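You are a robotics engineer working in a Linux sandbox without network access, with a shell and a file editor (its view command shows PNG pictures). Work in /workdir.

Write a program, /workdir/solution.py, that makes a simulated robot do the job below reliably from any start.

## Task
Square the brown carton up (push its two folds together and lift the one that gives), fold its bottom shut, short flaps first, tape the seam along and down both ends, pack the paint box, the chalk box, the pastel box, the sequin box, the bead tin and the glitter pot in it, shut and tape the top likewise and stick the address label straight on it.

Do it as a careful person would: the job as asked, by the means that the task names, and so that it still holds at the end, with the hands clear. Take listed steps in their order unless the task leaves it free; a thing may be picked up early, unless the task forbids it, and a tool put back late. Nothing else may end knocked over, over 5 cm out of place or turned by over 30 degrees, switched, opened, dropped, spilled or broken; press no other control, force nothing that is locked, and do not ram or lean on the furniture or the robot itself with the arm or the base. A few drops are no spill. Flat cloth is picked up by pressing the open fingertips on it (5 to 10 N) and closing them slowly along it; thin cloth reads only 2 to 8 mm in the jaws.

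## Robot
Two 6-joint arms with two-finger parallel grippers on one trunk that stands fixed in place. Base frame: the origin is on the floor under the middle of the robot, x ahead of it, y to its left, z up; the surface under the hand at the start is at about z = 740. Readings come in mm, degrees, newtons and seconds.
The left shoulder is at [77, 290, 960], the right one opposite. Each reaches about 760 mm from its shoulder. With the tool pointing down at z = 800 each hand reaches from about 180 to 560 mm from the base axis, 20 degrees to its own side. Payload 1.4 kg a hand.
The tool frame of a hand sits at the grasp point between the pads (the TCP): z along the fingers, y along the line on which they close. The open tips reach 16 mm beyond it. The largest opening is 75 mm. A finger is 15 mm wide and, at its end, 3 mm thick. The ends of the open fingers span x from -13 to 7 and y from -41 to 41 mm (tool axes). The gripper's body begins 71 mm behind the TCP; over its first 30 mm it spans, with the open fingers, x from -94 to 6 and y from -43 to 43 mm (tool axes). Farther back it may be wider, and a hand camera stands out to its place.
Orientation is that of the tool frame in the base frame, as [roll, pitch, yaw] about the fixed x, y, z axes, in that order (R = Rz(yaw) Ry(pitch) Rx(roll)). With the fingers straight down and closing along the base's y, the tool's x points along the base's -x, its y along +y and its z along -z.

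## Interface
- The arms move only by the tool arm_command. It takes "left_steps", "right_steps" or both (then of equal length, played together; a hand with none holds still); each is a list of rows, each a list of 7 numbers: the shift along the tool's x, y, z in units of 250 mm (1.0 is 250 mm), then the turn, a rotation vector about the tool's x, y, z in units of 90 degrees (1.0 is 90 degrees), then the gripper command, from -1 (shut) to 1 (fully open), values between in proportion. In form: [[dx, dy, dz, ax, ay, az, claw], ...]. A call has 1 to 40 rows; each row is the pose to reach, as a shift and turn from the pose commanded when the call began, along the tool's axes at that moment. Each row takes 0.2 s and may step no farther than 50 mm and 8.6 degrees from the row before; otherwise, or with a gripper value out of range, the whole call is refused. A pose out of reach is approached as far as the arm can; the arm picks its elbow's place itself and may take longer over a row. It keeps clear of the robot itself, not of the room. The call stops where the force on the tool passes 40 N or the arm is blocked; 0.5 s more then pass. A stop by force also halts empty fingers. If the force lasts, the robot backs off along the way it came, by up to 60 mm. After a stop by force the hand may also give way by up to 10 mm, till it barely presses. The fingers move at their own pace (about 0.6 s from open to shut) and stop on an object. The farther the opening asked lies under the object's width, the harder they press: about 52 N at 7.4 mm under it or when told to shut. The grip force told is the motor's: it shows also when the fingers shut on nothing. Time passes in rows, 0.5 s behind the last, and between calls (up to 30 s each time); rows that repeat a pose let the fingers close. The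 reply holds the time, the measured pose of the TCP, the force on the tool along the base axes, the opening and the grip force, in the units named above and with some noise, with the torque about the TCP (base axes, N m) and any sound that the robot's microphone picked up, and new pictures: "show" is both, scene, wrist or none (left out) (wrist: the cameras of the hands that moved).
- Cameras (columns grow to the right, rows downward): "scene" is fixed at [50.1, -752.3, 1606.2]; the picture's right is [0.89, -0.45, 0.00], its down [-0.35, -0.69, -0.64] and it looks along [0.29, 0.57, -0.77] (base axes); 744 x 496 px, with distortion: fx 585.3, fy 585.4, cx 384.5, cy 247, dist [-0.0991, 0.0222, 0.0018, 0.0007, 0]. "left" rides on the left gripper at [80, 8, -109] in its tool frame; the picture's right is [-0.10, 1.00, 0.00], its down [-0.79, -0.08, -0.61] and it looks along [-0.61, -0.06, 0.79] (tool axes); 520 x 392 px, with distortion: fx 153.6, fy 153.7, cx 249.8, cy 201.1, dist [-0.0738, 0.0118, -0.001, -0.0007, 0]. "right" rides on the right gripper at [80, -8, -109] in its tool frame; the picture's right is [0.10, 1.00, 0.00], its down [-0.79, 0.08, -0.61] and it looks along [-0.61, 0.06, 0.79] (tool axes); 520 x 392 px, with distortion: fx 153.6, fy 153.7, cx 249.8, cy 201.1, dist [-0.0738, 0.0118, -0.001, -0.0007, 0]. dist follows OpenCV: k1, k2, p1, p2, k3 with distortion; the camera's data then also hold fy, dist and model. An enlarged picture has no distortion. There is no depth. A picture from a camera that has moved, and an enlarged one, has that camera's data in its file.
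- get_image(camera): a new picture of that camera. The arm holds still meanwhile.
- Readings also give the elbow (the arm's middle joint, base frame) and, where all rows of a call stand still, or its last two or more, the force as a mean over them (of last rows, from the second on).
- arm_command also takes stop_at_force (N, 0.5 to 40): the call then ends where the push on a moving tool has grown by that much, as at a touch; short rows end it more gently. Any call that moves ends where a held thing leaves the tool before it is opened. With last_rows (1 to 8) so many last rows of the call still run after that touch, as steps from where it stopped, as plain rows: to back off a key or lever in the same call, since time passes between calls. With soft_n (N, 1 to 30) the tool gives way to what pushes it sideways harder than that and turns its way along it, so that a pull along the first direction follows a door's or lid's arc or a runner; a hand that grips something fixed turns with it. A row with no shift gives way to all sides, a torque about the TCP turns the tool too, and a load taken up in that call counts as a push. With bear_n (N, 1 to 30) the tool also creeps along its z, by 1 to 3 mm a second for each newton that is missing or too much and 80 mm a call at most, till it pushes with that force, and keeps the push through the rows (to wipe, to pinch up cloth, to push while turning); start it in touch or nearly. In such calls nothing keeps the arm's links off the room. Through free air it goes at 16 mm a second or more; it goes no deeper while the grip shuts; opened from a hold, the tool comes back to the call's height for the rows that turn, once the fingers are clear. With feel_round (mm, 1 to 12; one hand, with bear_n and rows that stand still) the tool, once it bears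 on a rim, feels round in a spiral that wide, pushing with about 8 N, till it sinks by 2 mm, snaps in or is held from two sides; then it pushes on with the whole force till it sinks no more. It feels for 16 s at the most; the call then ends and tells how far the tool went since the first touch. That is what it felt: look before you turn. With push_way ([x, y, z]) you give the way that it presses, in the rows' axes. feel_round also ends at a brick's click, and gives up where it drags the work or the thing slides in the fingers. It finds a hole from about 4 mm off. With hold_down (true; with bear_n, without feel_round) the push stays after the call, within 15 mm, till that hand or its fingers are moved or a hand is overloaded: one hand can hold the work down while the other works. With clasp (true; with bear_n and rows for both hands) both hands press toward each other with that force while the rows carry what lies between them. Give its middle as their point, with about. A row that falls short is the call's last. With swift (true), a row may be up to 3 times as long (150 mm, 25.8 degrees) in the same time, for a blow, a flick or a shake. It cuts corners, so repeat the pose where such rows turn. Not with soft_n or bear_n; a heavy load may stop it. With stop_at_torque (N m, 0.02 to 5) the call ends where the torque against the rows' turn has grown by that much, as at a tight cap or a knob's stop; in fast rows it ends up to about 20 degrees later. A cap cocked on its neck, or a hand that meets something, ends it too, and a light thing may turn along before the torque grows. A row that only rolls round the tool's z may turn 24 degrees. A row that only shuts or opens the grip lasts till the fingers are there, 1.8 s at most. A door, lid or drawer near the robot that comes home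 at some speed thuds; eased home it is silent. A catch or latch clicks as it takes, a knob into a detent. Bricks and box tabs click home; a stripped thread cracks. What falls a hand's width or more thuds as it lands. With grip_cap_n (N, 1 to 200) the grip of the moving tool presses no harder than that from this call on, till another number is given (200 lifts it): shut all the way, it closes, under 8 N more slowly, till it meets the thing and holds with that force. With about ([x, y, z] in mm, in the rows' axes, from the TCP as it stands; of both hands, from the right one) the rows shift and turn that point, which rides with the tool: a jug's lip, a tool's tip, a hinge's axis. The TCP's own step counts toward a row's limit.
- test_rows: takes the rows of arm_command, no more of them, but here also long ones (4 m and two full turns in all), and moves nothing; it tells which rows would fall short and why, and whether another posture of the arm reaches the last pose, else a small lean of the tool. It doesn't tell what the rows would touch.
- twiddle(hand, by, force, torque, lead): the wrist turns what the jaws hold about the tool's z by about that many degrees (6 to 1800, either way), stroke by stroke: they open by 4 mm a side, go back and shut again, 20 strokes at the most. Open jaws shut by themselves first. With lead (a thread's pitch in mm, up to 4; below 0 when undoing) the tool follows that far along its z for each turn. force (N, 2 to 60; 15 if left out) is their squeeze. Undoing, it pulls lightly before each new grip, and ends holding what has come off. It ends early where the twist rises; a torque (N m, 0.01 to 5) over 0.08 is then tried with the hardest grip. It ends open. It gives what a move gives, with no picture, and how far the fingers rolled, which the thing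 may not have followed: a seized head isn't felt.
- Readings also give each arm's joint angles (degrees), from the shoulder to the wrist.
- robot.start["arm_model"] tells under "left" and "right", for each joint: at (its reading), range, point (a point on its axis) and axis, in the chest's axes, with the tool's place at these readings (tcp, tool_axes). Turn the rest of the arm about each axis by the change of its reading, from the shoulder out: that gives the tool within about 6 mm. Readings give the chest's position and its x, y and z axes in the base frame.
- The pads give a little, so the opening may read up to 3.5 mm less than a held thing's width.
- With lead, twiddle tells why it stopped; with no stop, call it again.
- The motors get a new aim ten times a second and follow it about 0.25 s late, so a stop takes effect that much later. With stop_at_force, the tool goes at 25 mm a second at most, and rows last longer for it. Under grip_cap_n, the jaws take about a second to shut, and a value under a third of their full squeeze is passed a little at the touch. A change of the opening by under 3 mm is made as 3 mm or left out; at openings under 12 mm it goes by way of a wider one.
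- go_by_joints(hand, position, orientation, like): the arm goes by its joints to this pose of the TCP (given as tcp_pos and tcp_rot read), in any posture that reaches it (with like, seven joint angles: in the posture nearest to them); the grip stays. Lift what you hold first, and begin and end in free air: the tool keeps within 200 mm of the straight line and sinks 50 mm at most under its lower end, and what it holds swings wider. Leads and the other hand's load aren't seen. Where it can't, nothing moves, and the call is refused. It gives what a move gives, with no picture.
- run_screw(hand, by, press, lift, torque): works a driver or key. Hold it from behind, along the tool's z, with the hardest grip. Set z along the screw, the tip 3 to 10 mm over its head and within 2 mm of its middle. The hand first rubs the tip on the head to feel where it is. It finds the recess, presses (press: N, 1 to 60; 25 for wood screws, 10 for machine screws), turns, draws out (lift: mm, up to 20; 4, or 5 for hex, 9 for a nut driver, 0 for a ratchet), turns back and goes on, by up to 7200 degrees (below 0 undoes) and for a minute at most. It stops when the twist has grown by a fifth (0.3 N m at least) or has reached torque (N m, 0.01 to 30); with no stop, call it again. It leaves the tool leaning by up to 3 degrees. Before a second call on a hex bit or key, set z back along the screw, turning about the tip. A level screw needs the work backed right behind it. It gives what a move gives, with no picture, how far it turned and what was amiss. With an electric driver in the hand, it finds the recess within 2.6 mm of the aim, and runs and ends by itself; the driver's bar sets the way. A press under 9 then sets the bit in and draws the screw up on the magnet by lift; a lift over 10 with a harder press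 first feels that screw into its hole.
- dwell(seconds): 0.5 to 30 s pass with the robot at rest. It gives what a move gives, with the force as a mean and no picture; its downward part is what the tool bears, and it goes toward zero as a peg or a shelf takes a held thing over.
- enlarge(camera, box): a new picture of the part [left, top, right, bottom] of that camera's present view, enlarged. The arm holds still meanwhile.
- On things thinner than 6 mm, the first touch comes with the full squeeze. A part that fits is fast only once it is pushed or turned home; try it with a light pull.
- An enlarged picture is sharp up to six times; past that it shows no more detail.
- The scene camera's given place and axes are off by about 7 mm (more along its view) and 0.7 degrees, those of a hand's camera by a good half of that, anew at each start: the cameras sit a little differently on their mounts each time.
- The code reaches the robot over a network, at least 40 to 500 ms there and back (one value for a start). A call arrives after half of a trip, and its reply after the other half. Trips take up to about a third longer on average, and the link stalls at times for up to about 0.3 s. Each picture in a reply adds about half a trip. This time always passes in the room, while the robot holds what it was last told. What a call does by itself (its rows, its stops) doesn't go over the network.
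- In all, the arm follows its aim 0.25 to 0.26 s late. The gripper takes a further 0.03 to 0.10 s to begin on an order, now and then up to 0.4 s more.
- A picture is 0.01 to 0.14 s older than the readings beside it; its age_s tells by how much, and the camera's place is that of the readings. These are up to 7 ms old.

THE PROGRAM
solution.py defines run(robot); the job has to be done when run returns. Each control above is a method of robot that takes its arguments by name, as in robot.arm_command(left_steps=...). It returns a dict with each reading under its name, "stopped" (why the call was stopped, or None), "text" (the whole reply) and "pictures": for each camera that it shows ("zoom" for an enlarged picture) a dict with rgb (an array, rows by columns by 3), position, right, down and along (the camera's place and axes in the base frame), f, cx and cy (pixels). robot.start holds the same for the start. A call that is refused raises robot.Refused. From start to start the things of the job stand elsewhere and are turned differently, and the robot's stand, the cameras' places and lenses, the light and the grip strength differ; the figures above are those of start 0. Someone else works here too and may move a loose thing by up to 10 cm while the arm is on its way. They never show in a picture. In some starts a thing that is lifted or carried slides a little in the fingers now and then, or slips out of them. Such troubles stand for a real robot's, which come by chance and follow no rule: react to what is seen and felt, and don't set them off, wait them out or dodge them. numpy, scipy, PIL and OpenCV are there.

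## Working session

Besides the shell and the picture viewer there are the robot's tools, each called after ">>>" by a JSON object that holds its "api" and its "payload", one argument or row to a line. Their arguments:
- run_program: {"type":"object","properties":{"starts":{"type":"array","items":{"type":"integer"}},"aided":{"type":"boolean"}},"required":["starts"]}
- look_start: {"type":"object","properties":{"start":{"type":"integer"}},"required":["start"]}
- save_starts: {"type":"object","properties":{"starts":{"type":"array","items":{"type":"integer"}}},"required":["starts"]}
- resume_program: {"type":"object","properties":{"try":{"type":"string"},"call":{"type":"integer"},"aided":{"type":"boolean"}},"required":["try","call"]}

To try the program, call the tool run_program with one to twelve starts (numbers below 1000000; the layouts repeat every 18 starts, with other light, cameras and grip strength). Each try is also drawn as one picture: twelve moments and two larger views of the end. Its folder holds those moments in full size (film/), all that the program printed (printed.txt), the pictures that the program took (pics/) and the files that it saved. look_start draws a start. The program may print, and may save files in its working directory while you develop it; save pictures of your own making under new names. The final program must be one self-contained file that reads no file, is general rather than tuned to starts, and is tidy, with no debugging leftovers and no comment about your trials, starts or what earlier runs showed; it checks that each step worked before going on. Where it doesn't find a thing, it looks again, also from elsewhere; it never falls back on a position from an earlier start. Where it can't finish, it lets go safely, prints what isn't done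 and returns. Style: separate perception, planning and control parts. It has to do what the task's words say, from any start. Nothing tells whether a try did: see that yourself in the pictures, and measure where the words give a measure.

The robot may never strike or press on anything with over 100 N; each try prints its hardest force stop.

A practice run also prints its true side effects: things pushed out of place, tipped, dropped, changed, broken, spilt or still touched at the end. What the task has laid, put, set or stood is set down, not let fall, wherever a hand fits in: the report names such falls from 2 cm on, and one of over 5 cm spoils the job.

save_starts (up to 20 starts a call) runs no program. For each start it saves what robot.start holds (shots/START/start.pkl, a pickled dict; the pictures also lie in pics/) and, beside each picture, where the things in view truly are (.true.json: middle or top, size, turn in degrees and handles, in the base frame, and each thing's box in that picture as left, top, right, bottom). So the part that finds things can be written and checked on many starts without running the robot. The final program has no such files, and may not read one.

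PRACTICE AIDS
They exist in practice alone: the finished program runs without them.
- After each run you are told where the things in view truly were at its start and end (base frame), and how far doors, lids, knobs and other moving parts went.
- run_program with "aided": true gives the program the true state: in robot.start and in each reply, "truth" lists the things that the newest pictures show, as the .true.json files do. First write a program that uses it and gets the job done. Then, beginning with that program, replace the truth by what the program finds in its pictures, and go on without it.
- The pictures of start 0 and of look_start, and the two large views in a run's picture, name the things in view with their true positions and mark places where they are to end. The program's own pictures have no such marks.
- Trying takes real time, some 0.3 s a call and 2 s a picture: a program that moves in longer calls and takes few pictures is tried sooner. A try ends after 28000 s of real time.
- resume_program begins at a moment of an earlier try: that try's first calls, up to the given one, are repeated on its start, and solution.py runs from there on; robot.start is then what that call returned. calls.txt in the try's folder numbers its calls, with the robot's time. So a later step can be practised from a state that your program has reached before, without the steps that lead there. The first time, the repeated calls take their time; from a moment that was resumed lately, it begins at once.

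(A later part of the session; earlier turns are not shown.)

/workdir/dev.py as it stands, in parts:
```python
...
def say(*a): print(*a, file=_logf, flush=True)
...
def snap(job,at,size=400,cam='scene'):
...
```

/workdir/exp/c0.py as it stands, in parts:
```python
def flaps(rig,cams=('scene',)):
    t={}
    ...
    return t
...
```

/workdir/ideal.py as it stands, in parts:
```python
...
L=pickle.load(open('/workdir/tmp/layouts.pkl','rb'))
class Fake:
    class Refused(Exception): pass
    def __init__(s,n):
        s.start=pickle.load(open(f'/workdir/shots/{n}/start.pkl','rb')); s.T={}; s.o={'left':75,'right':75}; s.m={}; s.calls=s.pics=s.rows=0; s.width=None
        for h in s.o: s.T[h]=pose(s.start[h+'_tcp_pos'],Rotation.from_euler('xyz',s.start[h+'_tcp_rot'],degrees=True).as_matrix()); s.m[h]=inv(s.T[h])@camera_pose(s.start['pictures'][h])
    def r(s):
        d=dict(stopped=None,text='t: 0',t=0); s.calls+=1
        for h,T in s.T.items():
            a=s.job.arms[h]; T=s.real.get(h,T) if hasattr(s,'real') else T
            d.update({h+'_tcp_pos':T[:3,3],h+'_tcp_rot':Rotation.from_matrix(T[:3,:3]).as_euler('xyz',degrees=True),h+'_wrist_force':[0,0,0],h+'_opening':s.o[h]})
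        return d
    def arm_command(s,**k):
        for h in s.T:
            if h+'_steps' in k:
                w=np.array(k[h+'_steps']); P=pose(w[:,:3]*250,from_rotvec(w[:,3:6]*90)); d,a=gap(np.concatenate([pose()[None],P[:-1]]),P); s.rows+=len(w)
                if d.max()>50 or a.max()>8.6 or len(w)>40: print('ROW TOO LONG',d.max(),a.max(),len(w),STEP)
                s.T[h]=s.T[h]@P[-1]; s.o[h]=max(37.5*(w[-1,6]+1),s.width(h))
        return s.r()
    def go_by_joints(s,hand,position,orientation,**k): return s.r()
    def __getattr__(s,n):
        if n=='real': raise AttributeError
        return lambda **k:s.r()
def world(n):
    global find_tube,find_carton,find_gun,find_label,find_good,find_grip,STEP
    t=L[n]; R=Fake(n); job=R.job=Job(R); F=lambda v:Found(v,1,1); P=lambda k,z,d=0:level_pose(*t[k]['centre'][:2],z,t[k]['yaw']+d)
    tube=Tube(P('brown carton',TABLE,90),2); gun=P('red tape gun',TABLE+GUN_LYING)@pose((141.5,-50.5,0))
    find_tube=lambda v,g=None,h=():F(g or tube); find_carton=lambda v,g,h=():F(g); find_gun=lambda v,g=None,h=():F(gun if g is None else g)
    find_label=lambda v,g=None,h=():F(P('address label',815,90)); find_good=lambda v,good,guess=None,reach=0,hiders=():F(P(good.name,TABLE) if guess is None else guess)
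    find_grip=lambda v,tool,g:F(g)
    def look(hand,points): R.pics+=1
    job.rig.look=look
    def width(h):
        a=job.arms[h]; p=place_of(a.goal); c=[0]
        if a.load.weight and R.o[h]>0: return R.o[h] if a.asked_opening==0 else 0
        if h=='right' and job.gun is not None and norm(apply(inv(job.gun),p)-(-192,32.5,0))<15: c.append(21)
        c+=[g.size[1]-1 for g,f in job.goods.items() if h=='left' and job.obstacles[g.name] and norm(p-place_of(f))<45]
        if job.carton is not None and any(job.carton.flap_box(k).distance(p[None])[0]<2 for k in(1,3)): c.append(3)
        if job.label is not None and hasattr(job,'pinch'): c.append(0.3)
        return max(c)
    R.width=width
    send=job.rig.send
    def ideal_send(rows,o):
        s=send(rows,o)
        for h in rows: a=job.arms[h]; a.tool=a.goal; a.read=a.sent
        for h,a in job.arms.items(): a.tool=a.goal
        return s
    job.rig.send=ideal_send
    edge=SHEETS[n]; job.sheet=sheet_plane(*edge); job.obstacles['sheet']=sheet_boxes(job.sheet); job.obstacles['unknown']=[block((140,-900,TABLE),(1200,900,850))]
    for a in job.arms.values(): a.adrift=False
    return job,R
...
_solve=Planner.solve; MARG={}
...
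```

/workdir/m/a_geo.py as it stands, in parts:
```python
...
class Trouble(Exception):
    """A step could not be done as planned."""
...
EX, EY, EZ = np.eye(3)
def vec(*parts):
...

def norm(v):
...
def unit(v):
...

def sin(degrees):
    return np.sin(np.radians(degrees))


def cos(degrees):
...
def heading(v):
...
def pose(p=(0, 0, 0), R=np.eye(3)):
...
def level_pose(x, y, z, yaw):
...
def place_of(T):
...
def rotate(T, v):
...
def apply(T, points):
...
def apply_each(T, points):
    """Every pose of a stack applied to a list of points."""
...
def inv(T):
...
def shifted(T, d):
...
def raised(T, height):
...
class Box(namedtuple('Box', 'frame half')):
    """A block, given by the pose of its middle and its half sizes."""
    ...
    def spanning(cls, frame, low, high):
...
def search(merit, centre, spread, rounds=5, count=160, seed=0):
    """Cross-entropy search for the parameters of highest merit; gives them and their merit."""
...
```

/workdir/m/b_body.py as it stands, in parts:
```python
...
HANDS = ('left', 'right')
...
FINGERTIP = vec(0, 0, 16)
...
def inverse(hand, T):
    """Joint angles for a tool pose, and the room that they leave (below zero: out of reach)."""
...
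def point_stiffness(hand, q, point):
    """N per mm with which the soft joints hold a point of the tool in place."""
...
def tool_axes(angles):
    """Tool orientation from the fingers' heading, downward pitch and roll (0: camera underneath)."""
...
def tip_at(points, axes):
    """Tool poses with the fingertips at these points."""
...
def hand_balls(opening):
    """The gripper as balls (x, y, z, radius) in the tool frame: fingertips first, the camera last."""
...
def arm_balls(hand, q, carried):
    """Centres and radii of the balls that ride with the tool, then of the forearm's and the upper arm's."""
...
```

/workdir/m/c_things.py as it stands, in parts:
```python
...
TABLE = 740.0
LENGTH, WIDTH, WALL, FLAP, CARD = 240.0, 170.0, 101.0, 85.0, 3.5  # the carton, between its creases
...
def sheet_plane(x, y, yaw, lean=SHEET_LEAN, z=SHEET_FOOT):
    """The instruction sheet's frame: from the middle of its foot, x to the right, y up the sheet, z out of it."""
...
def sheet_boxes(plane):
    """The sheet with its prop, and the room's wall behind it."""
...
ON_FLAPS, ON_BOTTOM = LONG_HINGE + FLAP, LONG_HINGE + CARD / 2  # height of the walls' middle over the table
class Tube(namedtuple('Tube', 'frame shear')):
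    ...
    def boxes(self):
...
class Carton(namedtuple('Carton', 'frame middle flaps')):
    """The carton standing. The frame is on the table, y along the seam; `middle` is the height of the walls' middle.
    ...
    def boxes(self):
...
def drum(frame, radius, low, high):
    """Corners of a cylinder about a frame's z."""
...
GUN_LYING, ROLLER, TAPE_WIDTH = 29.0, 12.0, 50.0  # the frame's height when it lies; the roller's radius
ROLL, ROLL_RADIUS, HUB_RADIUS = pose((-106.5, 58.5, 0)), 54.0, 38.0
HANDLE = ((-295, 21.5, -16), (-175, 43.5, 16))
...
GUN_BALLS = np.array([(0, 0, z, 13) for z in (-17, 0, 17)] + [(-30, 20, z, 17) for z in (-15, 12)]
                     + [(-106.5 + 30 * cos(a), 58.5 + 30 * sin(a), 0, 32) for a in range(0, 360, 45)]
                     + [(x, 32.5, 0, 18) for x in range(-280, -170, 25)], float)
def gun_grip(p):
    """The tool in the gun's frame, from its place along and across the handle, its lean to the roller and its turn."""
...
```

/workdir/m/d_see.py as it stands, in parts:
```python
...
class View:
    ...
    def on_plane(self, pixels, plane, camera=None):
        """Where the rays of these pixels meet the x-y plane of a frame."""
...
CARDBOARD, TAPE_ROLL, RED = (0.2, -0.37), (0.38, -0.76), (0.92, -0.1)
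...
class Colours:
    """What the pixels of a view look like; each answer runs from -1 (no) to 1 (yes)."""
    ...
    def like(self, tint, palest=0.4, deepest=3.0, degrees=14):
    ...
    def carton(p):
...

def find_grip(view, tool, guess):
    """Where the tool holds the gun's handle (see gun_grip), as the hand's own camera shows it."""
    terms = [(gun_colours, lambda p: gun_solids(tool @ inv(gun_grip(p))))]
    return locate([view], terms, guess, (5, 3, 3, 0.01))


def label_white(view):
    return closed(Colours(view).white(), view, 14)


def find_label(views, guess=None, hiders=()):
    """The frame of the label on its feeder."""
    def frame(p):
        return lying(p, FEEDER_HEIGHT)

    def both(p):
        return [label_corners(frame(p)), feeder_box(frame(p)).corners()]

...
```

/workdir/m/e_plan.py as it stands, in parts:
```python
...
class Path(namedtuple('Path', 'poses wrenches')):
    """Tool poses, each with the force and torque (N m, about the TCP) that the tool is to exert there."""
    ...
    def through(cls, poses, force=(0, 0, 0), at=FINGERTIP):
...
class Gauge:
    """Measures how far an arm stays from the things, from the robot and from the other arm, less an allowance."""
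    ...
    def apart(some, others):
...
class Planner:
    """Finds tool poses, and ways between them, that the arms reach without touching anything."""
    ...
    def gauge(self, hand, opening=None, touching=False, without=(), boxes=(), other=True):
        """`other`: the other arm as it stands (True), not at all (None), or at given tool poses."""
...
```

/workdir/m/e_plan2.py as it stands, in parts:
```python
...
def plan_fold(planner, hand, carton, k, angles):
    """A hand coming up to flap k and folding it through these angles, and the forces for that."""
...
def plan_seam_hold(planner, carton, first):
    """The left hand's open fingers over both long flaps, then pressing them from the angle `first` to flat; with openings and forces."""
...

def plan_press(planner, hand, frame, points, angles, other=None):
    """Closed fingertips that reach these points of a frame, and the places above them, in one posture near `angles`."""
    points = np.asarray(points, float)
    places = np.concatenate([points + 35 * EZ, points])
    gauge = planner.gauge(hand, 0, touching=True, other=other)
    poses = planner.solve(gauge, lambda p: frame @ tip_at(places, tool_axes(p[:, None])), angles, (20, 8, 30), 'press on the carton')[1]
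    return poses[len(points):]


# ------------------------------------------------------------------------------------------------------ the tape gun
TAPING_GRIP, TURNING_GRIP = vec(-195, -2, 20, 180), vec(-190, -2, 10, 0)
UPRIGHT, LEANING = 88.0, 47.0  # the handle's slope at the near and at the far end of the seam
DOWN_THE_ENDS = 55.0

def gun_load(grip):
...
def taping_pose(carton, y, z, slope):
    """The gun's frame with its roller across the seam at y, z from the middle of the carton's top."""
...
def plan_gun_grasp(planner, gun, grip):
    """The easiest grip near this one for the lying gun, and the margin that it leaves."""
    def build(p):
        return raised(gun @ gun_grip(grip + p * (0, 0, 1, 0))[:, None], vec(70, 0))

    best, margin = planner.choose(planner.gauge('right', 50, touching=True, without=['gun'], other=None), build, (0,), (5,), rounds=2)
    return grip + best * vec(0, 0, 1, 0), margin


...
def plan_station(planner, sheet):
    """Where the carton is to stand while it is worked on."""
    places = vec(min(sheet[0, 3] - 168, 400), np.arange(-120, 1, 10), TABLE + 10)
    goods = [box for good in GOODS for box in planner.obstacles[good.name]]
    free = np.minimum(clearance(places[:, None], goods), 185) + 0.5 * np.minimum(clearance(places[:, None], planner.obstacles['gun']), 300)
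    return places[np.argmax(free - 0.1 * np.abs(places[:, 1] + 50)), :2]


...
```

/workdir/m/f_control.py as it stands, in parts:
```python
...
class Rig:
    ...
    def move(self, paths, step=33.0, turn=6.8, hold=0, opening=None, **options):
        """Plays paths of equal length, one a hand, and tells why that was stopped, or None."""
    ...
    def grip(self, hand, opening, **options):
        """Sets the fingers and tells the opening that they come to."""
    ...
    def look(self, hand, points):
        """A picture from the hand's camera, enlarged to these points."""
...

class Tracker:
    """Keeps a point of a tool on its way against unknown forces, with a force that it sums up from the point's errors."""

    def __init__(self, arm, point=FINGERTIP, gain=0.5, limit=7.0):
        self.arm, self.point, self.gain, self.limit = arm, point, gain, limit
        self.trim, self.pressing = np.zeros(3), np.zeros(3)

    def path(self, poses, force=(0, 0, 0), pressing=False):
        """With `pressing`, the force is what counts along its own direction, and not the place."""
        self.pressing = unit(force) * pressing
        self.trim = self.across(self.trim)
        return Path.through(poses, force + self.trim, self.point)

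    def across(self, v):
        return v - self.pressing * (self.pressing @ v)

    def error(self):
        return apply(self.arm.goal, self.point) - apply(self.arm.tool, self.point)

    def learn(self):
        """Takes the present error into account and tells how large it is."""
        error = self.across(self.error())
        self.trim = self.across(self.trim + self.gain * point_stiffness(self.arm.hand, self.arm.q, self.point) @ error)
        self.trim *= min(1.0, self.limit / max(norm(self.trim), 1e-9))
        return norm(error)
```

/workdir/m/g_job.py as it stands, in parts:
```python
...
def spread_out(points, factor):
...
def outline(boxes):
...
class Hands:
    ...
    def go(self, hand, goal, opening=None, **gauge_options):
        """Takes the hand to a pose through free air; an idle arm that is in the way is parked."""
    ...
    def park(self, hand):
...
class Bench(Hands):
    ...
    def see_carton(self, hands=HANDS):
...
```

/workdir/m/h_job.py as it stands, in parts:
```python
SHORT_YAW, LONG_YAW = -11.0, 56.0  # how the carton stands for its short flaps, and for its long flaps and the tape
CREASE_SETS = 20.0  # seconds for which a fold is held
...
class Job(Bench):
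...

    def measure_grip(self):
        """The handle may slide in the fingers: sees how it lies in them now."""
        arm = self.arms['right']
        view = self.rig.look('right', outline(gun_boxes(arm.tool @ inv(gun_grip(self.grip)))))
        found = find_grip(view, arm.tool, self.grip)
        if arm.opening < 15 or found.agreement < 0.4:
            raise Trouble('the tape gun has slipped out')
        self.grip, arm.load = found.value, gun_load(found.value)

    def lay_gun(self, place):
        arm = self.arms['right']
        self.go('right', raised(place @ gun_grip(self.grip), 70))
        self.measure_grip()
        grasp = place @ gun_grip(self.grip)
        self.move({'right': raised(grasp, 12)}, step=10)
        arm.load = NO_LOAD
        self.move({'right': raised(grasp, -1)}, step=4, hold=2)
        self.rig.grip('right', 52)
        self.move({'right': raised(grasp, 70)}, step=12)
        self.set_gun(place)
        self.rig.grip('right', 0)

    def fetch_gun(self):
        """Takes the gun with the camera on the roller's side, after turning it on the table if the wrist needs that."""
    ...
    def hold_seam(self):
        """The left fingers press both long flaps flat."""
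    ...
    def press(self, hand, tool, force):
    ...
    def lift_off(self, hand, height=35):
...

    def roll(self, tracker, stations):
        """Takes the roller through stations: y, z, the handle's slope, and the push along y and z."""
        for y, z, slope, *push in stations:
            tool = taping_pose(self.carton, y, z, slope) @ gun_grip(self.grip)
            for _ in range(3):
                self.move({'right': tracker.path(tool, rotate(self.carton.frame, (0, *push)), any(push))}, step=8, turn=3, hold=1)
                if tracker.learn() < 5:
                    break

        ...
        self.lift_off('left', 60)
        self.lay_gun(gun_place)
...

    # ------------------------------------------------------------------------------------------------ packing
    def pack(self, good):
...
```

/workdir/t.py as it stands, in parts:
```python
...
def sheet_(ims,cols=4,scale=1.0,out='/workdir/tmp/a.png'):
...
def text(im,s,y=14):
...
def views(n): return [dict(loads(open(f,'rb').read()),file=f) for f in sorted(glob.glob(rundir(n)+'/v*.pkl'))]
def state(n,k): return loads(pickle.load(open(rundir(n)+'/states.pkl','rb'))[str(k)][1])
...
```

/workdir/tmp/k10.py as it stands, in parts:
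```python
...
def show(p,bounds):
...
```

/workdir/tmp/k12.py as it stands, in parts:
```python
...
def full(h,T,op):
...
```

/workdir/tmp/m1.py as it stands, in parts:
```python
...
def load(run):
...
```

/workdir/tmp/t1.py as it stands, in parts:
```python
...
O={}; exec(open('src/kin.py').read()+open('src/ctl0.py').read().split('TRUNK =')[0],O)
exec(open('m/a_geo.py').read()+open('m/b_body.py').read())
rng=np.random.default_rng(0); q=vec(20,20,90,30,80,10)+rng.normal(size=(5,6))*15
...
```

```bash
cd /workdir && cat > tmp/f8.py <<'E'
import os; os.environ['LIM']='-999'
exec(open('/workdir/ideal.py').read().split("if __name__")[0])
STEP=0; LAST=[]
def solve2(self,gauge,build,centre,spread,what,cost=None,least=-3.0):
    b,P=_solve(self,gauge,build,centre,spread,what,cost,-99); q,room=inverse(gauge.hand,P); LAST.append('%3.0f/%3.0f'%(room.min()-4,gauge(q).min())); LAST.append(b); return b,P
Planner.solve=solve2
job,R=world(0); job.obstacles.pop('unknown')
for sx,st in ((537,(369,-50)),(537,(390,-70)),(600,(410,-50))):
 job.obstacles['sheet']=sheet_boxes(sheet_plane(sx,-50,0))
 for mid in (ON_FLAPS,ON_BOTTOM):
  for yaw in (20,30,40):
   o=[]
   c=Carton(level_pose(*st,740,yaw),mid,vec(0,0,0,0))
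   for h,k in zip(HANDS,(0,2)): plan_fold(job.planner,h,c,k,np.linspace(0,149,13)); o.append(LAST[-2])
   o.append('long')
   c=c._replace(flaps=vec(90,0,90,0))
   for h,k in zip(HANDS,(3,1)): P,_=plan_fold(job.planner,h,c,k,np.linspace(0,90,8)); z=P[2,:3,2]; o+= [LAST[-2],'(%4.0f %2.0f)'%(heading(z),np.degrees(np.arcsin(-z[2])))]
   c=c._replace(flaps=vec(90,50,90,50)); plan_seam_hold(job.planner,c,47); o+=['hold',LAST[-2]]
   c=c._replace(flaps=vec(90,90,90,90)); o.append('tape')
   for beta in (0,10,20):
    T=taping_pose(c,vec(133.75,133.75,143),vec(10,-52,-52),36)@gun_grip(vec(-192,0,beta,180)); q,room=inverse('right',T)
    o.append('%3.0f/%3.0f'%(room.min()-4,Gauge('right',hand_balls(22),c.boxes(),None,True)(q).min()))
   print(st,int(mid),yaw,*o)
E
./py tmp/f8.py
```

```text
(369, -50) 136 20  30/  2  18/  2 long   3/ -1 ( -95 20)  21/ 11 (  44 23) hold  30/ 38 tape  19/ 41  12/ 40  -6/ 35
(369, -50) 136 30  25/  2  15/  2 long  11/  2 (-100 16)  21/ 11 (  51 23) hold  31/ 38 tape  25/ 21  17/ 19  12/ 21
(369, -50) 136 40  21/  2  16/  1 long  14/  6 ( -98 19)  22/ 11 (  55 23) hold  31/ 38 tape  30/  2  23/ -3  17/ -4
(369, -50) 53 20  18/  2  18/  2 long  10/  0 (-102 18)  10/  8 (  54 30) hold  39/ 38 tape  19/  1  12/-17   8/-21
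(369, -50) 53 30  15/  2  17/  1 long  14/  4 (-103 20)  11/ 10 (  57 30) hold  40/ 38 tape  19/-23  17/-37  12/-23
(369, -50) 53 40  13/  2  18/  1 long  16/  7 (-102 22)  12/ 10 (  63 27) hold  40/ 38 tape  11/-41  23/-37  17/-23
(390, -70) 136 20  34/  2  18/  2 long   7/ -0 ( -96 12)  21/ 11 (  44 23) hold  24/ 38 tape  22/ 54  15/ 52   4/ 56
(390, -70) 136 30  30/  2  16/  2 long  10/  1 ( -97 16)  21/ 11 (  49 23) hold  26/ 38 tape  28/ 35  20/ 32  15/ 33
(390, -70) 136 40  26/  2  15/  0 long  16/  5 ( -95 18)  23/ 11 (  55 22) hold  27/ 38 tape  28/ 19  25/ 13  19/ 11
(390, -70) 53 20  22/  2  17/  2 long   4/ -0 (-106 15)  11/  9 (  49 30) hold  34/ 38 tape  22/  1  15/  4  10/ -6
(390, -70) 53 30  17/  2  16/  1 long  12/  4 (-101 17)  12/ 10 (  57 29) hold  35/ 38 tape  17/ -2  20/-22  15/-23
(390, -70) 53 40  16/  2  16/  1 long  15/  7 (-101 20)  14/ 12 (  61 26) hold  35/ 38 tape   9/-20  25/-37  19/-23
(410, -50) 136 20  34/  2  18/  2 long   4/ -3 ( -92 14)  23/ 11 (  46 22) hold  24/ 38 tape  24/ 61  16/ 61  -3/ 51
(410, -50) 136 30  30/  2  16/  1 long   9/  2 ( -95 12)  24/ 11 (  50 23) hold  26/ 38 tape  30/ 45  22/ 44  16/ 43
(410, -50) 136 40  29/  2  16/  1 long  13/  4 ( -93 18)  26/ 11 (  55 22) hold  27/ 38 tape  30/ 31  28/ 26  21/ 24
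(410, -50) 53 20  25/  2  18/  2 long   9/  0 ( -96 11)  13/ 11 (  44 28) hold  34/ 38 tape  24/  1  16/ 24  11/ 12
(410, -50) 53 30  20/  2  17/  2 long  10/  2 ( -97 19)  13/ 11 (  54 27) hold  35/ 38 tape  20/  0  22/ -2  16/-13
(410, -50) 53 40  16/  2  18/  1 long  15/  6 ( -97 20)  15/ 11 (  59 25) hold  36/ 38 tape  12/ -8  28/-21  21/-23
```

```bash
cd /workdir && cat tmp/g2.py; ./py tmp/g2.py | head -20; RUN=058 N=60 ./L | grep -v "^ *mv" | head -30
```

```text
from tools import *
exec(open('exp/g0.py').read())
H0=grasp(20,-195,-2)@pose(R=rot(EZ,180)); H1=pickle.load(open('runs/037_start4/states.pkl','rb'))[249]['memo']['H']
print(H0[:3,3],H1[:3,3],rotvec(H1[:3,:3]@H0[:3,:3].T))
a=np.radians(np.arange(0,360,6)); ims=[]
for f in ('runs/032_start4/v03_right','runs/037_start4/v05_right'):
    v=dview(f); im=cv2.resize(v.rgb,None,fx=3,fy=3,interpolation=cv2.INTER_CUBIC)
    for H,c in((H0,(0,255,0)),(H1,(0,255,255))):
        P=v.read['right']@inv(H)
        for u in v.project(apply(P,np.c_[-106.5+54*np.cos(a),58.5+54*np.sin(a),24+0*a])): cv2.circle(im,tuple(((u+.5)*3).astype(int)),2,c,-1)
    ims.append(im[:760,300:1000])
save('tmp/a.png',np.hstack(ims))
[-195.    32.5   -2. ] [-180.8    34.95    8.11] [-0.1  -1.73 -0.64]
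runs/058_start4
== 6 tape the bottom call 193 t 456 real 0
 fit [480 -450 21] 0.66 0.95
 SEE 195 gun [600.1 -467 20.7] err [3.9 3.2 -2.3]
 fit [479 -452 22] 0.43 0.95
 fit [-203 5 33 180] 0.77 0.84
 fit [394 -54 57 104 94 89 58] 0.78 0.98
 SEE 203 carton [394 -54 56.7] [104 94 89 58] | front [439.0, 18.0, 876.0] yaw 147.0 tilt 90 bb:50 fb:50 lb:96 rb:95
 fit [-195 10 25 180] 0.73 0.86
 ! 218 arm_command heard: rip
 ! 219 arm_command heard: rip
 ! 220 arm_command heard: rip
 ! 221 arm_command heard: rip
 ! 227 arm_command heard: rip
 ! 234 arm_command heard: rip
 ! 240 arm_command heard: rip
 ! 245 arm_command heard: snap
```

```bash
cd /workdir && cat > tmp/g3.py <<'E'
from t import *
ims=[]; D=[]
for r in (58,):
  for v in views(r):
    V=v['view']
    if V.hand!='right': continue
    m=cv2.morphologyEx((Colours(V).like(RED,0.45,2,22)>0).astype(np.uint8),cv2.MORPH_CLOSE,np.ones((3,3)))
    ims.append(text(V.rgb,v['file'][-7:-4]+' %.0f'%V.matrix[0,0])); ims.append(np.dstack([m*255]*3))
    print(v['file'][-7:], v['truth'].get('red tape gun'))
sheet_(ims[:8],4,0.7)
E
./py tmp/g3.py | cut -c1-300
```

```text
195.pkl {'name': 'red tape gun', 'centre': [446.0, -473.0, 769.0], 'size': [307.0, 125.0, 58.0], 'yaw': 23.0, 'tilt': 0, 'foot_top_z': [740.0, 798.0], 'handles': [[367.0, -526.0, 769.0]]}
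197.pkl {'name': 'red tape gun', 'centre': [446.0, -473.0, 769.0], 'size': [307.0, 125.0, 58.0], 'yaw': 23.0, 'tilt': 0, 'foot_top_z': [740.0, 798.0], 'handles': [[367.0, -526.0, 769.0]]}
201.pkl {'name': 'red tape gun', 'centre': [445.0, -473.0, 852.0], 'size': [307.0, 125.0, 58.0], 'yaw': 21.0, 'tilt': 1, 'foot_top_z': [822.0, 883.0], 'handles': [[364.0, -523.0, 853.0]]}
215.pkl {'name': 'red tape gun', 'centre': [556.0, -164.0, 1111.0], 'size': [307.0, 125.0, 58.0], 'yaw': -105.0, 'tilt': 85, 'foot_top_z': [954.0, 1269.0], 'handles': [[544.0, -145.0, 1204.0]]}
278.pkl {'name': 'red tape gun', 'centre': [445.0, -476.0, 848.0], 'size': [307.0, 125.0, 58.0], 'yaw': 20.0, 'tilt': 3, 'foot_top_z': [810.0, 886.0], 'handles': [[363.0, -525.0, 853.0]]}
287.pkl None
```

View /workdir/tmp/a.png

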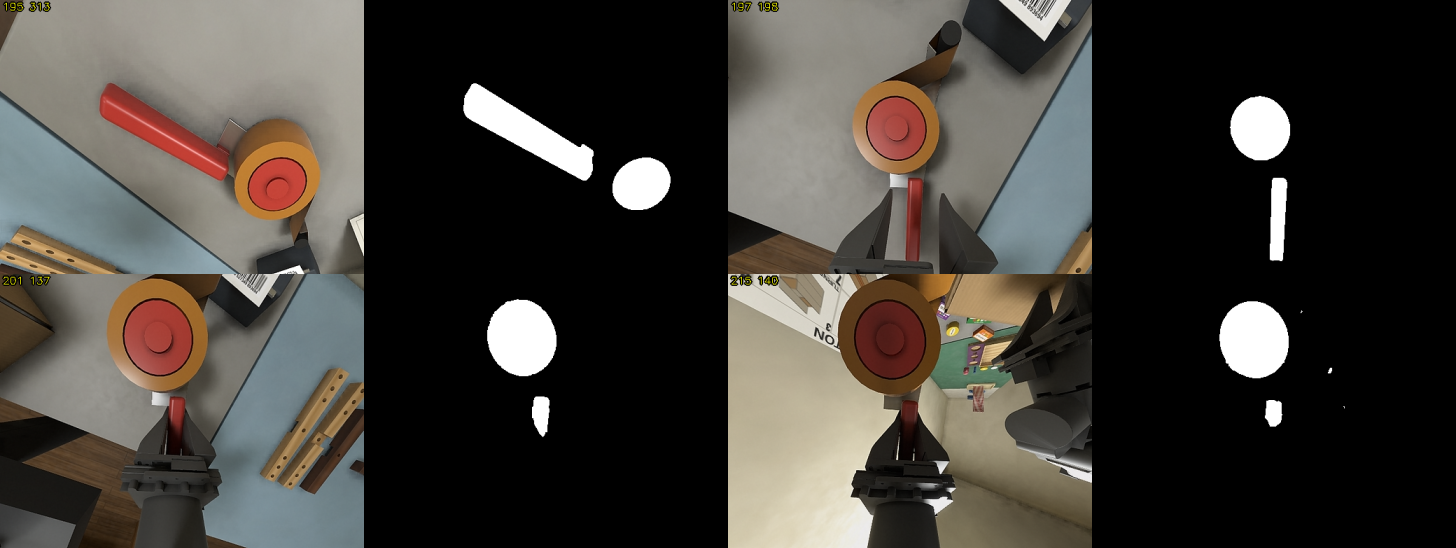

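```bash
cd /workdir && cat > tmp/g4.py <<'E'
from t import *
job,_,_=state(57,6)
def rims(V):
    m=cv2.morphologyEx((Colours(V).like(RED,0.45,2,22)>0).astype(np.uint8),cv2.MORPH_CLOSE,np.ones((3,3)))
    return [c[:,0].astype(float) for c in cv2.findContours(m,cv2.RETR_EXTERNAL,cv2.CHAIN_APPROX_NONE)[0] if cv2.contourArea(c)>1500]
for v in views(58):
    V=v['view']; k=v['truth'].get('red tape gun')
    if V.hand!='right' or not k: continue
    rim=max(rims(V),key=lambda c:cv2.contourArea(c.astype(np.float32))/len(c)**2)
    if k['centre'][2]<775:
        G=level_pose(*k['centre'],k['yaw'])@pose((141.5,-50.5,0))
        for z in (22,26,29):
            P=apply(inv(G),V.on_plane(rim,G@pose((0,0,z))))
            f=least_squares(lambda p:norm(P[:,:2]-p[:2])-p[2],(-107,60,35)); print(v['file'][-7:],z,f.x,'%.2f'%f.fun.std())
    else:
        tool=job.rig.calibration.tool('right',V.q)
        for R in (35,36,37):
            def mis(p):
                H=tool@inv(gun_grip((*p[:3],180)))@pose((-106.5,58.5+p[3],26))
                return norm(apply(inv(H),V.on_plane(rim,H))[:,:2])-R
            f=least_squares(mis,(-195,0,20,0)); G=tool@inv(gun_grip((*f.x[:3],180)))
            print(v['file'][-7:],R,f.x,'%.2f'%f.fun.std(),'centre err',apply(G,(-141.5,50.5,0))-k['centre'],'handle',apply(G,(-235,32.5,0))-k['handles'][0])
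E
./py tmp/g4.py
```

```text
195.pkl 22 [-108.6   65.3   35.5] 0.37
195.pkl 26 [-110.9   67.1   34.9] 0.37
195.pkl 29 [-112.7   68.5   34.5] 0.36
197.pkl 22 [-106.7   61.2   36. ] 0.26
197.pkl 26 [-108.    60.8   35.2] 0.25
197.pkl 29 [-108.9   60.6   34.6] 0.25
201.pkl 35 [-188.9    2.2   28.1    1.8] 0.29 centre err [-1.   0.  -0.6] handle [-1.   0.  -1.2]
201.pkl 36 [-190.5    5.4   28.1    2.3] 0.30 centre err [ 0.6  0.6 -3.7] handle [ 0.5  0.6 -4.4]
201.pkl 37 [-192.2    8.5   28.1    2.9] 0.30 centre err [ 2.1  1.2 -6.9] handle [ 2.1  1.2 -7.6]
215.pkl 35 [-190.4    4.2   28.1    1.8] 0.32 centre err [ 1.  -3.7 -1.8] handle [ 0.3 -4.9 -2.1]
215.pkl 36 [-192.1    7.4   28.1    2.3] 0.33 centre err [ 2.7 -1.2 -3.8] handle [ 2.  -2.3 -4.1]
215.pkl 37 [-193.8   10.6   28.1    2.8] 0.33 centre err [ 4.5  1.3 -5.8] handle [ 3.8  0.2 -6.1]
278.pkl 35 [-189.2    2.3   28.3    1.4] 0.29 centre err [-0.6  2.  -1.8] handle [ 0.6  0.9 -2.2]
278.pkl 36 [-190.9    5.4   28.3    1.9] 0.30 centre err [ 0.9  2.5 -5. ] handle [ 2.1  1.4 -5.5]
278.pkl 37 [-192.6    8.6   28.3    2.4] 0.31 centre err [ 2.4  3.  -8.3] handle [ 3.5  1.9 -8.7]
```

```bash
cd /workdir
python3 - <<'E'
import re
def sub(f,a,b,n=1):
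    s=open(f).read(); assert s.count(a)>=1,(f,a); open(f,'w').write(s.replace(a,b) if n==0 else s.replace(a,b,n))
sub('m/c_things.py',"ROLL, ROLL_RADIUS, HUB_RADIUS = pose((-106.5, 58.5, 0)), 54.0, 38.0","ROLL, ROLL_RADIUS, HUB, HUB_RADIUS = pose((-107, 60, 0)), 53.5, pose((-107, 60, 26)), 35.0")
sub('m/c_things.py',"(-106.5 + 30 * cos(a), 58.5 + 30 * sin(a), 0, 32)","(-107 + 30 * cos(a), 60 + 30 * sin(a), 0, 32)")
s=open('m/d_see.py').read(); a=s.index('def find_grip'); b=s.index('def label_white')
s=s[:a]+'''def find_grip(view, tool, guess):
    """Where the tool holds the gun's handle (see gun_grip), from the rim of the roll's red hub; None if that does not show."""
    red = cv2.morphologyEx((Colours(view).like(RED, 0.45, 2, 22) > 0).astype(np.uint8), cv2.MORPH_CLOSE, np.ones((3, 3)))
    rims = [rim[::3, 0] for rim in cv2.findContours(red, cv2.RETR_EXTERNAL, cv2.CHAIN_APPROX_NONE)[0] if len(rim) > 120]

    def misses(p, rim):
        hub = tool @ inv(gun_grip(guess + (*p[:3], 0))) @ HUB @ pose(p[3] * EY)
        return np.r_[norm(apply(inv(hub), view.on_plane(rim, hub))[:, :2]) - HUB_RADIUS, p / (30, 30, 30, 5)]

    for rim in rims:
        fit = least_squares(misses, np.zeros(4), loss='soft_l1', f_scale=0.5, args=(rim,))
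        if np.percentile(np.abs(fit.fun), 70) < 0.7 and np.all(np.abs(fit.x) < (40, 25, 30, 8)):
            return guess + (*fit.x[:3], 0)
    return None


'''+s[b:]; open('m/d_see.py','w').write(s)
sub('m/e_plan2.py','''TAPING_GRIP, TURNING_GRIP = vec(-195, -2, 20, 180), vec(-190, -2, 10, 0)
UPRIGHT, LEANING = 88.0, 47.0  # the handle's slope at the near and at the far end of the seam
DOWN_THE_ENDS = 55.0''','''TAPING_GRIP, TURNING_GRIP = vec(-192, -2, 7, 180), vec(-190, -2, 10, 0)
UPRIGHT, LEANING = 88.0, 35.0  # the handle's slope at the first and at the last end of the seam
DOWN_THE_ENDS = 52.0''')
sub('m/e_plan2.py',"build, (0,), (5,), rounds=2)","build, (0,), (1.5,), rounds=2)")
sub('m/e_plan2.py','''def plan_press(planner, hand, frame, points, angles, other=None):''','''def plan_press(planner, hand, frame, points, angles, keep_clear=(), other=None):''')
sub('m/e_plan2.py',"gauge = planner.gauge(hand, 0, touching=True, other=other)","gauge = planner.gauge(hand, 0, touching=True, boxes=keep_clear, other=other)")
sub('m/e_plan2.py',"places = vec(min(sheet[0, 3] - 168, 400), np.arange(-120, 1, 10), TABLE + 10)","places = vec(min(sheet[0, 3] - 148, 410), np.arange(-120, -29, 10), TABLE + 10)")
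sub('m/e_plan2.py',"np.abs(places[:, 1] + 50)","np.abs(places[:, 1] + 65)")
s=open('m/f_control.py').read(); a=s.index('class Tracker')
s=s[:a]+'''class Tracker:
    """Keeps a point of a tool on its way against unknown forces, with a force that it sums up from the point's errors.

    Where the point presses on a surface, an error that way tells where the surface is, and the way is shifted instead.
    """

    def __init__(self, arm, point=FINGERTIP, gain=0.5, limit=7.0):
        self.arm, self.point, self.gain, self.limit = arm, point, gain, limit
        self.trim, self.shift, self.pressing = np.zeros((3, 3))

    def path(self, poses, force=(0, 0, 0), pressing=False):
        self.pressing = unit(force) * pressing
        self.trim = self.across(self.trim)
        return Path.through(shifted(poses, self.shift), force + self.trim, self.point)

    def across(self, v):
        return v - self.pressing * (self.pressing @ v)

    def learn(self):
        """Takes the present error into account and tells how large it is."""
        error = apply(self.arm.goal, self.point) - apply(self.arm.tool, self.point)
        push = self.gain * point_stiffness(self.arm.hand, self.arm.q, self.point) @ self.across(error)
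        self.trim = capped(self.across(self.trim + push), self.limit)
        self.shift = capped(self.shift - 0.8 * (error - self.across(error)), 18)
        return norm(error)


'''; open('m/f_control.py','w').write(s)
sub('m/a_geo.py','''def sin(degrees):''','''def capped(v, length):
    return unit(v) * min(norm(v), length)


def sin(degrees):''')
sub('m/h_job.py',"SHORT_YAW, LONG_YAW = -11.0, 56.0  # how the carton stands for its short flaps, and for its long flaps and the tape","WORK_YAW = 20.0  # how the carton stands while it is worked on")
sub('m/h_job.py','SHORT_YAW','WORK_YAW',0); sub('m/h_job.py','LONG_YAW','WORK_YAW',0)
s=open('m/h_job.py').read(); a=s.index('    def measure_grip'); b=s.index('    def lay_gun')
s=s[:a]+'''    def measure_grip(self):
        """The handle may slide in the fingers: sees how it lies in them now, if the camera is on the roll's side."""
        arm = self.arms['right']
        if arm.opening < 15:
            raise Trouble('the tape gun has slipped out')
        if self.grip[3] == TAPING_GRIP[3]:
            view = self.rig.look('right', drum(arm.tool @ inv(gun_grip(self.grip)) @ HUB, 65, 0, 1))
            found = find_grip(view, arm.tool, self.grip)
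            say('   grip', self.grip, found)
            if found is not None:
                self.grip, arm.load = found, gun_load(found)

'''+s[b:]
a=s.index('    def roll(self'); b=s.index('    # ------------------------------------------------------------------------------------------------ packing')
s=s[:a]+'''    def roll(self, tracker, stations, steady=True):
        """Takes the roller through stations: y, z, the handle's slope, and the push along y and z."""
        tracker.point = place_of(inv(gun_grip(self.grip)))
        for y, z, slope, *push in stations:
            tool = taping_pose(self.carton, y, z, slope) @ gun_grip(self.grip)
            for _ in range(3):
                self.move({'right': tracker.path(tool, rotate(self.carton.frame, (0, *push)), steady and any(push))}, step=8, turn=3, hold=1)
                e = rotate(inv(self.carton.frame), apply(self.arms['right'].tool, tracker.point) - apply(self.arms['right'].goal, tracker.point))
                say('   roll', self.rig.robot.n, vec(y, z, slope).round(), 'off', e.round(), 'shift', rotate(inv(self.carton.frame), tracker.shift).round(), 'trim', rotate(inv(self.carton.frame), tracker.trim))
                if not steady or tracker.learn() < 5:
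                    break

    def tape(self):
        self.fetch_gun()
        gun_place = self.gun
        self.see_carton(['left'])
        top = raised(self.carton.frame, self.carton.top)
        side = plan_press(self.planner, 'left', top, [(58, 25, 0)], (-130, 48, -50), [Box.spanning(top, (-200, -200, 0), (34, 300, 300))])[0]
        self.hold_seam()
        wall = (LENGTH + CARD) / 2 + ROLLER
        self.go('right', taping_pose(self.carton, -wall - 22, 25, UPRIGHT) @ gun_grip(self.grip))
        self.measure_grip()
        tracker = Tracker(self.arms['right'], gain=0.6)
        self.roll(tracker, [(-wall - 14, -DOWN_THE_ENDS, UPRIGHT, 0, 0)])
        self.roll(tracker, [(-wall, z, UPRIGHT, 4.5, 0) for z in np.linspace(-DOWN_THE_ENDS, -10, 4)])
        self.roll(tracker, [(-wall, -1, UPRIGHT, 4, 0), (-wall + 4, 9, UPRIGHT, 3, -3)], False)
        self.roll(tracker, [(y, ROLLER, UPRIGHT, 0, -5.5) for y in (-112, -94, -76)])
        self.lift_off('left')
        self.press('left', side, 22)
        for ys in (np.linspace(-55, 30, 5), np.linspace(50, 112, 4)):
            self.measure_grip()
            self.roll(tracker, [(y, ROLLER, np.interp(y, (-76, 100), (UPRIGHT, LEANING)), 0, -5.5) for y in ys])
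        self.roll(tracker, [(wall - 12, ROLLER, LEANING, 0, -5), (wall - 4, 9, LEANING, -3.5, -3.5), (wall, -1, LEANING, -4.5, 0)], False)
        self.roll(tracker, [(wall, z, LEANING, -5, 0) for z in np.linspace(-10, -DOWN_THE_ENDS, 4)])
        self.roll(tracker, [(wall + 14, -DOWN_THE_ENDS, LEANING, 0, 0), (wall + 30, -20, 50, 0, 0), (wall + 40, 60, 70, 0, 0)], False)
        self.lift_off('left', 60)
        self.lay_gun(gun_place)
        self.see_carton()
        if self.carton.flaps.min() < 80:
            raise Trouble('the tape does not hold the flaps')

'''+s[b:]; open('m/h_job.py','w').write(s)
E
python3 - <<'E'
import pickle
for r in ('057_start4','054_start4'): print(r,{k:v[0] for k,v in pickle.load(open('/workdir/runs/%s/states.pkl'%r,'rb')).items()})
E
sed -i 's/find_grip=lambda v,tool,g:F(g)/find_grip=lambda v,tool,g:g/; s/^class Fake:/say=lambda *a:None\nclass Fake:\n    n=0/' ideal.py; cat id; ./id 0,4,5 6,7,2 7
```

```text
057_start4 {'4': 121, '5': 158, '6': 193}
054_start4 {'2': 58, '3': 110, '4': 121}
#!/bin/bash
# ./id layoutsA layoutsB [until]
cd /workdir; timeout 560 ./py ideal.py $1 $3 > tmp/i1.txt 2>&1 & timeout 560 ./py ideal.py $2 $3 > tmp/i2.txt 2>&1; wait; cut -c1-220 tmp/i1.txt tmp/i2.txt
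layout 0
    2 r push the right wall room -2@0 free 12@6 [  5. -15.  -4.  -2.  -4.   1.] [-42.  22. 106.  86.  50. -58.]
    3 r clasp the carton room -2@0 free 1@0 [-52.  14.  29.  27.  33.] [ -37.   28.  126.   86.   27. -116.]
    6 l press on the carton room 29@0 free -49@1 [-114.   34. -132.] 
  station [391.1 -90. ] calls 139 rows 1495 pics 32 23s
layout 4
    5 l fold a flap room 1@9 free -2@2 [ 15. -12.   7.   3. -12.  -4.  -1.  -3. -70.] 
    6 l press on the carton room 26@0 free -57@1 [-111.   35. -115.] 
  station [410. -70.] calls 149 rows 1587 pics 34 21s
layout 5
    5 l fold a flap room 8@0 free -1@2 [ 23. -13. -31.   5. -15. -26.  17.   1. -44.] 
    6 l press on the carton room 4@0 free -69@0 [-123.   29.  -86.] 
  station [410. -30.] calls 149 rows 1567 pics 34 24s
layout 6
    5 l fold a flap room 8@0 free -1@2 [ 23. -13. -31.   5. -15. -26.  17.   1. -44.] 
    6 l press on the carton room 4@0 free -69@0 [-123.   29.  -86.] 
  station [410. -30.] calls 149 rows 1574 pics 34 24s
layout 7
    5 l fold a flap room 4@0 free -3@9 [ 23.  -8. -30.   2. -11.  -6.  -3.  -3.  -8.] 
    6 l press on the carton room 28@0 free -63@0 [-110.   36. -121.] 
  station [410. -50.] calls 149 rows 1597 pics 34 24s
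layout 2
    5 l fold a flap room 4@0 free -3@9 [ 23.  -8. -30.   2. -11.  -6.  -3.  -3.  -8.] 
    6 l press on the carton room 28@0 free -63@0 [-110.   36. -121.] 
  station [410. -50.] calls 150 rows 1547 pics 34 22s
```

```bash
cd /workdir && python3 - <<'E'
s=open('m/h_job.py').read()
s=s.replace("""        self.hold_seam()
        wall =""","        wall =").replace("""        top = raised(self.carton.frame, self.carton.top)
        side""","""        self.hold_seam()
        top = raised(self.carton.frame, self.carton.top)
        side""")
open('m/h_job.py','w').write(s)
E
./id 0,4 5,7 7 | grep -v "^layout\|station"; cat > exp/snap.py <<'E'
def experiment(job):
    job.park('left'); job.park('right')
    snap(job, place_of(job.carton.frame) + 100 * EZ, 420)
    c = job.carton
    for h, sight in (('right', (70, 35, 330, 0)), ('left', (-55, 35, 330, 0))):
        cv2.imwrite('snap9%s.png' % h[:3], job.view(h, spread_out(outline(c.boxes()), 1.1), sight).rgb[:, :, ::-1])
E
R=57:5 U=7 ./mk exp/snap.py
```

```text
    2 r push the right wall room -2@0 free 12@6 [  5. -15.  -4.  -2.  -4.   1.] [-42.  22. 106.  86.  50. -58.]
    3 r clasp the carton room -2@0 free 1@0 [-52.  14.  29.  27.  33.] [ -37.   28.  126.   86.   27. -116.]
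    6 l press on the carton room 29@0 free -49@1 [-114.   34. -132.] 
    5 l fold a flap room 1@9 free -2@2 [ 15. -12.   7.   3. -12.  -4.  -1.  -3. -70.] 
    6 l press on the carton room 26@0 free -57@1 [-111.   35. -115.] 
    5 l fold a flap room 8@0 free -1@2 [ 23. -13. -31.   5. -15. -26.  17.   1. -44.] 
    6 l press on the carton room 4@0 free -69@0 [-123.   29.  -86.] 
    5 l fold a flap room 4@0 free -3@9 [ 23.  -8. -30.   2. -11.  -6.  -3.  -3.  -8.] 
    6 l press on the carton room 28@0 free -63@0 [-110.   36. -121.] 
resume 057_start4 158
21:41:09
```

```bash
cd /workdir && cat > tmp/f9.py <<'E'
from t import *
import sys
def ev(c,sheet,P):
    sl,beta=P[:,:1],P[:,1:2]; one=np.ones_like(sl)
    y=vec(-55,0,50,90,122,133.75,133.75,143); z=vec(12,12,12,12,12,-10,-50,-50)
    s=88+(sl-88)*np.clip((y+76)/(np.clip(P[:,7:8],0,115)+76),0,1)
    grip=gun_grip(vec(-192,0,beta,180)); G=taping_pose(c,y,z,s); T=G@grip
    q,room=inverse('right',T); fr=Gauge('right',hand_balls(22),c.boxes()+sheet,None,True)(q).min(-1)
    Lp=raised(c.frame,c.top)@tip_at(vec(np.clip(P[:,2],50,72),np.clip(P[:,3],-60,100),0),tool_axes(vec(P[:,4],np.maximum(P[:,5],42),P[:,6])))
    ql,rl=inverse('left',Lp); fl=Gauge('left',hand_balls(0),c.boxes()+sheet,None,True)(ql)
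    cl,r=arm_balls('left',ql,hand_balls(0))
    gb=Gauge.apart((apply_each(G,GUN_BALLS[:,:3]),GUN_BALLS[:,3]),(cl[:,None],r)).min(-1)
    ar=Gauge.apart(arm_balls('right',q,hand_balls(22)),(cl[:,None],r)).min(-1)-20
    return np.stack([room.min(-1)-4,fr,rl-4,fl,gb-5,ar],-1)
for sx,sy in eval(sys.argv[1]):
 sheet=sheet_boxes(sheet_plane(sx+148 if sx<410 else 580,-50,0))
 for yaw in (10,20,30,40,50,60,70):
  o=[]
  for mid in (ON_FLAPS,ON_BOTTOM):
   c=Carton(level_pose(sx,sy,740,yaw),mid,np.full(4,90.))
   def merit(P):
       m=ev(c,sheet,P); return np.minimum(m,15).min(-1)+0.05*np.minimum(m,20).sum(-1)-np.maximum(P[:,0]-37,0)*5-np.maximum(np.abs(P[:,1]-14)-14,0)*5
   b,_=max((search(merit,(s0,10,60,40,-120,50,-50,80),(8,8,8,40,30,8,50,30),9,100) for s0 in (15,35)),key=lambda f:f[1]); m=ev(c,sheet,b[None])[0]
   o.append('sl %2.0f b %2.0f L %4.0f %2.0f %4.0f y%3.0f: '%(b[0],b[1],b[4],b[5],b[6],min(b[3],100))+' '.join('%3.0f'%x for x in m))
  print(sx,sy,yaw,' | '.join(o))
E
./py tmp/f9.py "[(390,-60)]" > tmp/i1.txt & ./py tmp/f9.py "[(390,-120),(420,-60)]" > tmp/i2.txt; wait; cat tmp/i1.txt tmp/i2.txt
```

```text
390 -60 10 sl  4 b 11 L  -90 43   -7 y 92: -10 -19  38  14 -19 -21 | sl 32 b  1 L  -98 52   -9 y100:  15  -4  37  17 -11 -14
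390 -60 20 sl 29 b  0 L  -96 49   -8 y100:  21  47  39  16  -8  -8 | sl 35 b  4 L -103 32  -32 y100:  18  13  42  11   5   5
390 -60 30 sl 32 b  1 L -105 39  -37 y100:  26  30  44  10  -3  -3 | sl 37 b  0 L -122 42  -37 y100:  19  -1  39  10  20  10
390 -60 40 sl 36 b  5 L -124 53  -42 y100:  30  15  37  15  17  21 | sl 37 b 28 L -134 43  -53 y 72:  17  -7  40   9  16  -6
390 -60 50 sl 37 b  0 L -136 53  -41 y 10:  26  12  27  14  21  55 | sl 37 b 26 L -130 53  -36 y 63:  22 -10  43  15  20  41
390 -60 60 sl 37 b  0 L -143 56  -52 y 18:  17  12  29  14  25  70 | sl 37 b 21 L -161 66  -85 y 95:  27 -17  38  16  24  44
390 -60 70 sl 37 b  8 L -143 54  -45 y 41:  12  12  39  14  21  65 | sl 37 b 25 L -145 53  -43 y 30:  16 -12  43  15  32  71
390 -120 10 sl  9 b  1 L  -98 47   -4 y100:  14  -7  29  16  -7  -8 | sl 32 b  4 L -106 36  -24 y100:  14   6  32  12   5   5
390 -120 20 sl 24 b  1 L -103 40  -18 y 97:  20  41  35  12   9   9 | sl 35 b  4 L -121 44  -23 y100:  19  13  32  13  13  13
390 -120 30 sl 21 b  3 L -116 47  -23 y100:  22  20  35  14  15  15 | sl 37 b  0 L -131 43  -19 y 95:  10  -1  36  13  20  41
390 -120 40 sl 36 b  2 L -136 57  -39 y100:  29  20  29  16  22  52 | sl 37 b 28 L -144 47  -15 y 68:  17  -7  32  15  26  28
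390 -120 50 sl 37 b  2 L -128 52  -38 y 19:  19  15  27  14  18  57 | sl 37 b 27 L -147 62  -50 y 56:  21  -9  27  16  24  63
390 -120 60 sl 37 b 11 L -137 49  -31 y -7:  15  18  27  15  32  66 | sl 37 b 25 L -163 63  -67 y 80:  18 -12  31  16  24  63
390 -120 70 sl 37 b 17 L -142 51  -43 y 26:  12  12  34  13  20  64 | sl 37 b 28 L -139 65  -47 y 73:   8  -7  39  17  21  57
420 -60 10 sl  7 b  4 L  -95 46   -5 y 60:  -1  -3  26  15 -14 -15 | sl 21 b  9 L  -97 42  -12 y100:  -1  -4  35  13  -3  -4
420 -60 20 sl 27 b  0 L  -98 49  -19 y100:  24  58  34  15 -10 -11 | sl 35 b  5 L -111 42  -10 y100:  21  16  36  13   7   7
420 -60 30 sl 22 b  0 L -107 42  -10 y100:  29  41  41  13   0   0 | sl 37 b  5 L -116 43  -13 y100:  28  18  41  14  16  16
420 -60 40 sl 24 b  1 L -111 47  -18 y 97:  24  24  42  14  16  14 | sl 37 b  3 L -138 49  -25 y 78:  17   3  34  14  21  26
420 -60 50 sl 33 b  2 L -133 57  -40 y 63:  27  21  29  16  23  59 | sl 37 b  1 L -130 47  -22 y 14:   5  -4  35  15  27  61
420 -60 60 sl 34 b  5 L -140 60  -39 y 31:  20  23  25  17  25  65 | sl 37 b  2 L -154 53  -40 y 24:  -1  -8  29  14  21  64
420 -60 70 sl 34 b 14 L -162 49  -34 y 86:  15  29  38  15  30  52 | sl 37 b  3 L -131 48  -29 y-27:  -6  -7  37  14  24  58
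```

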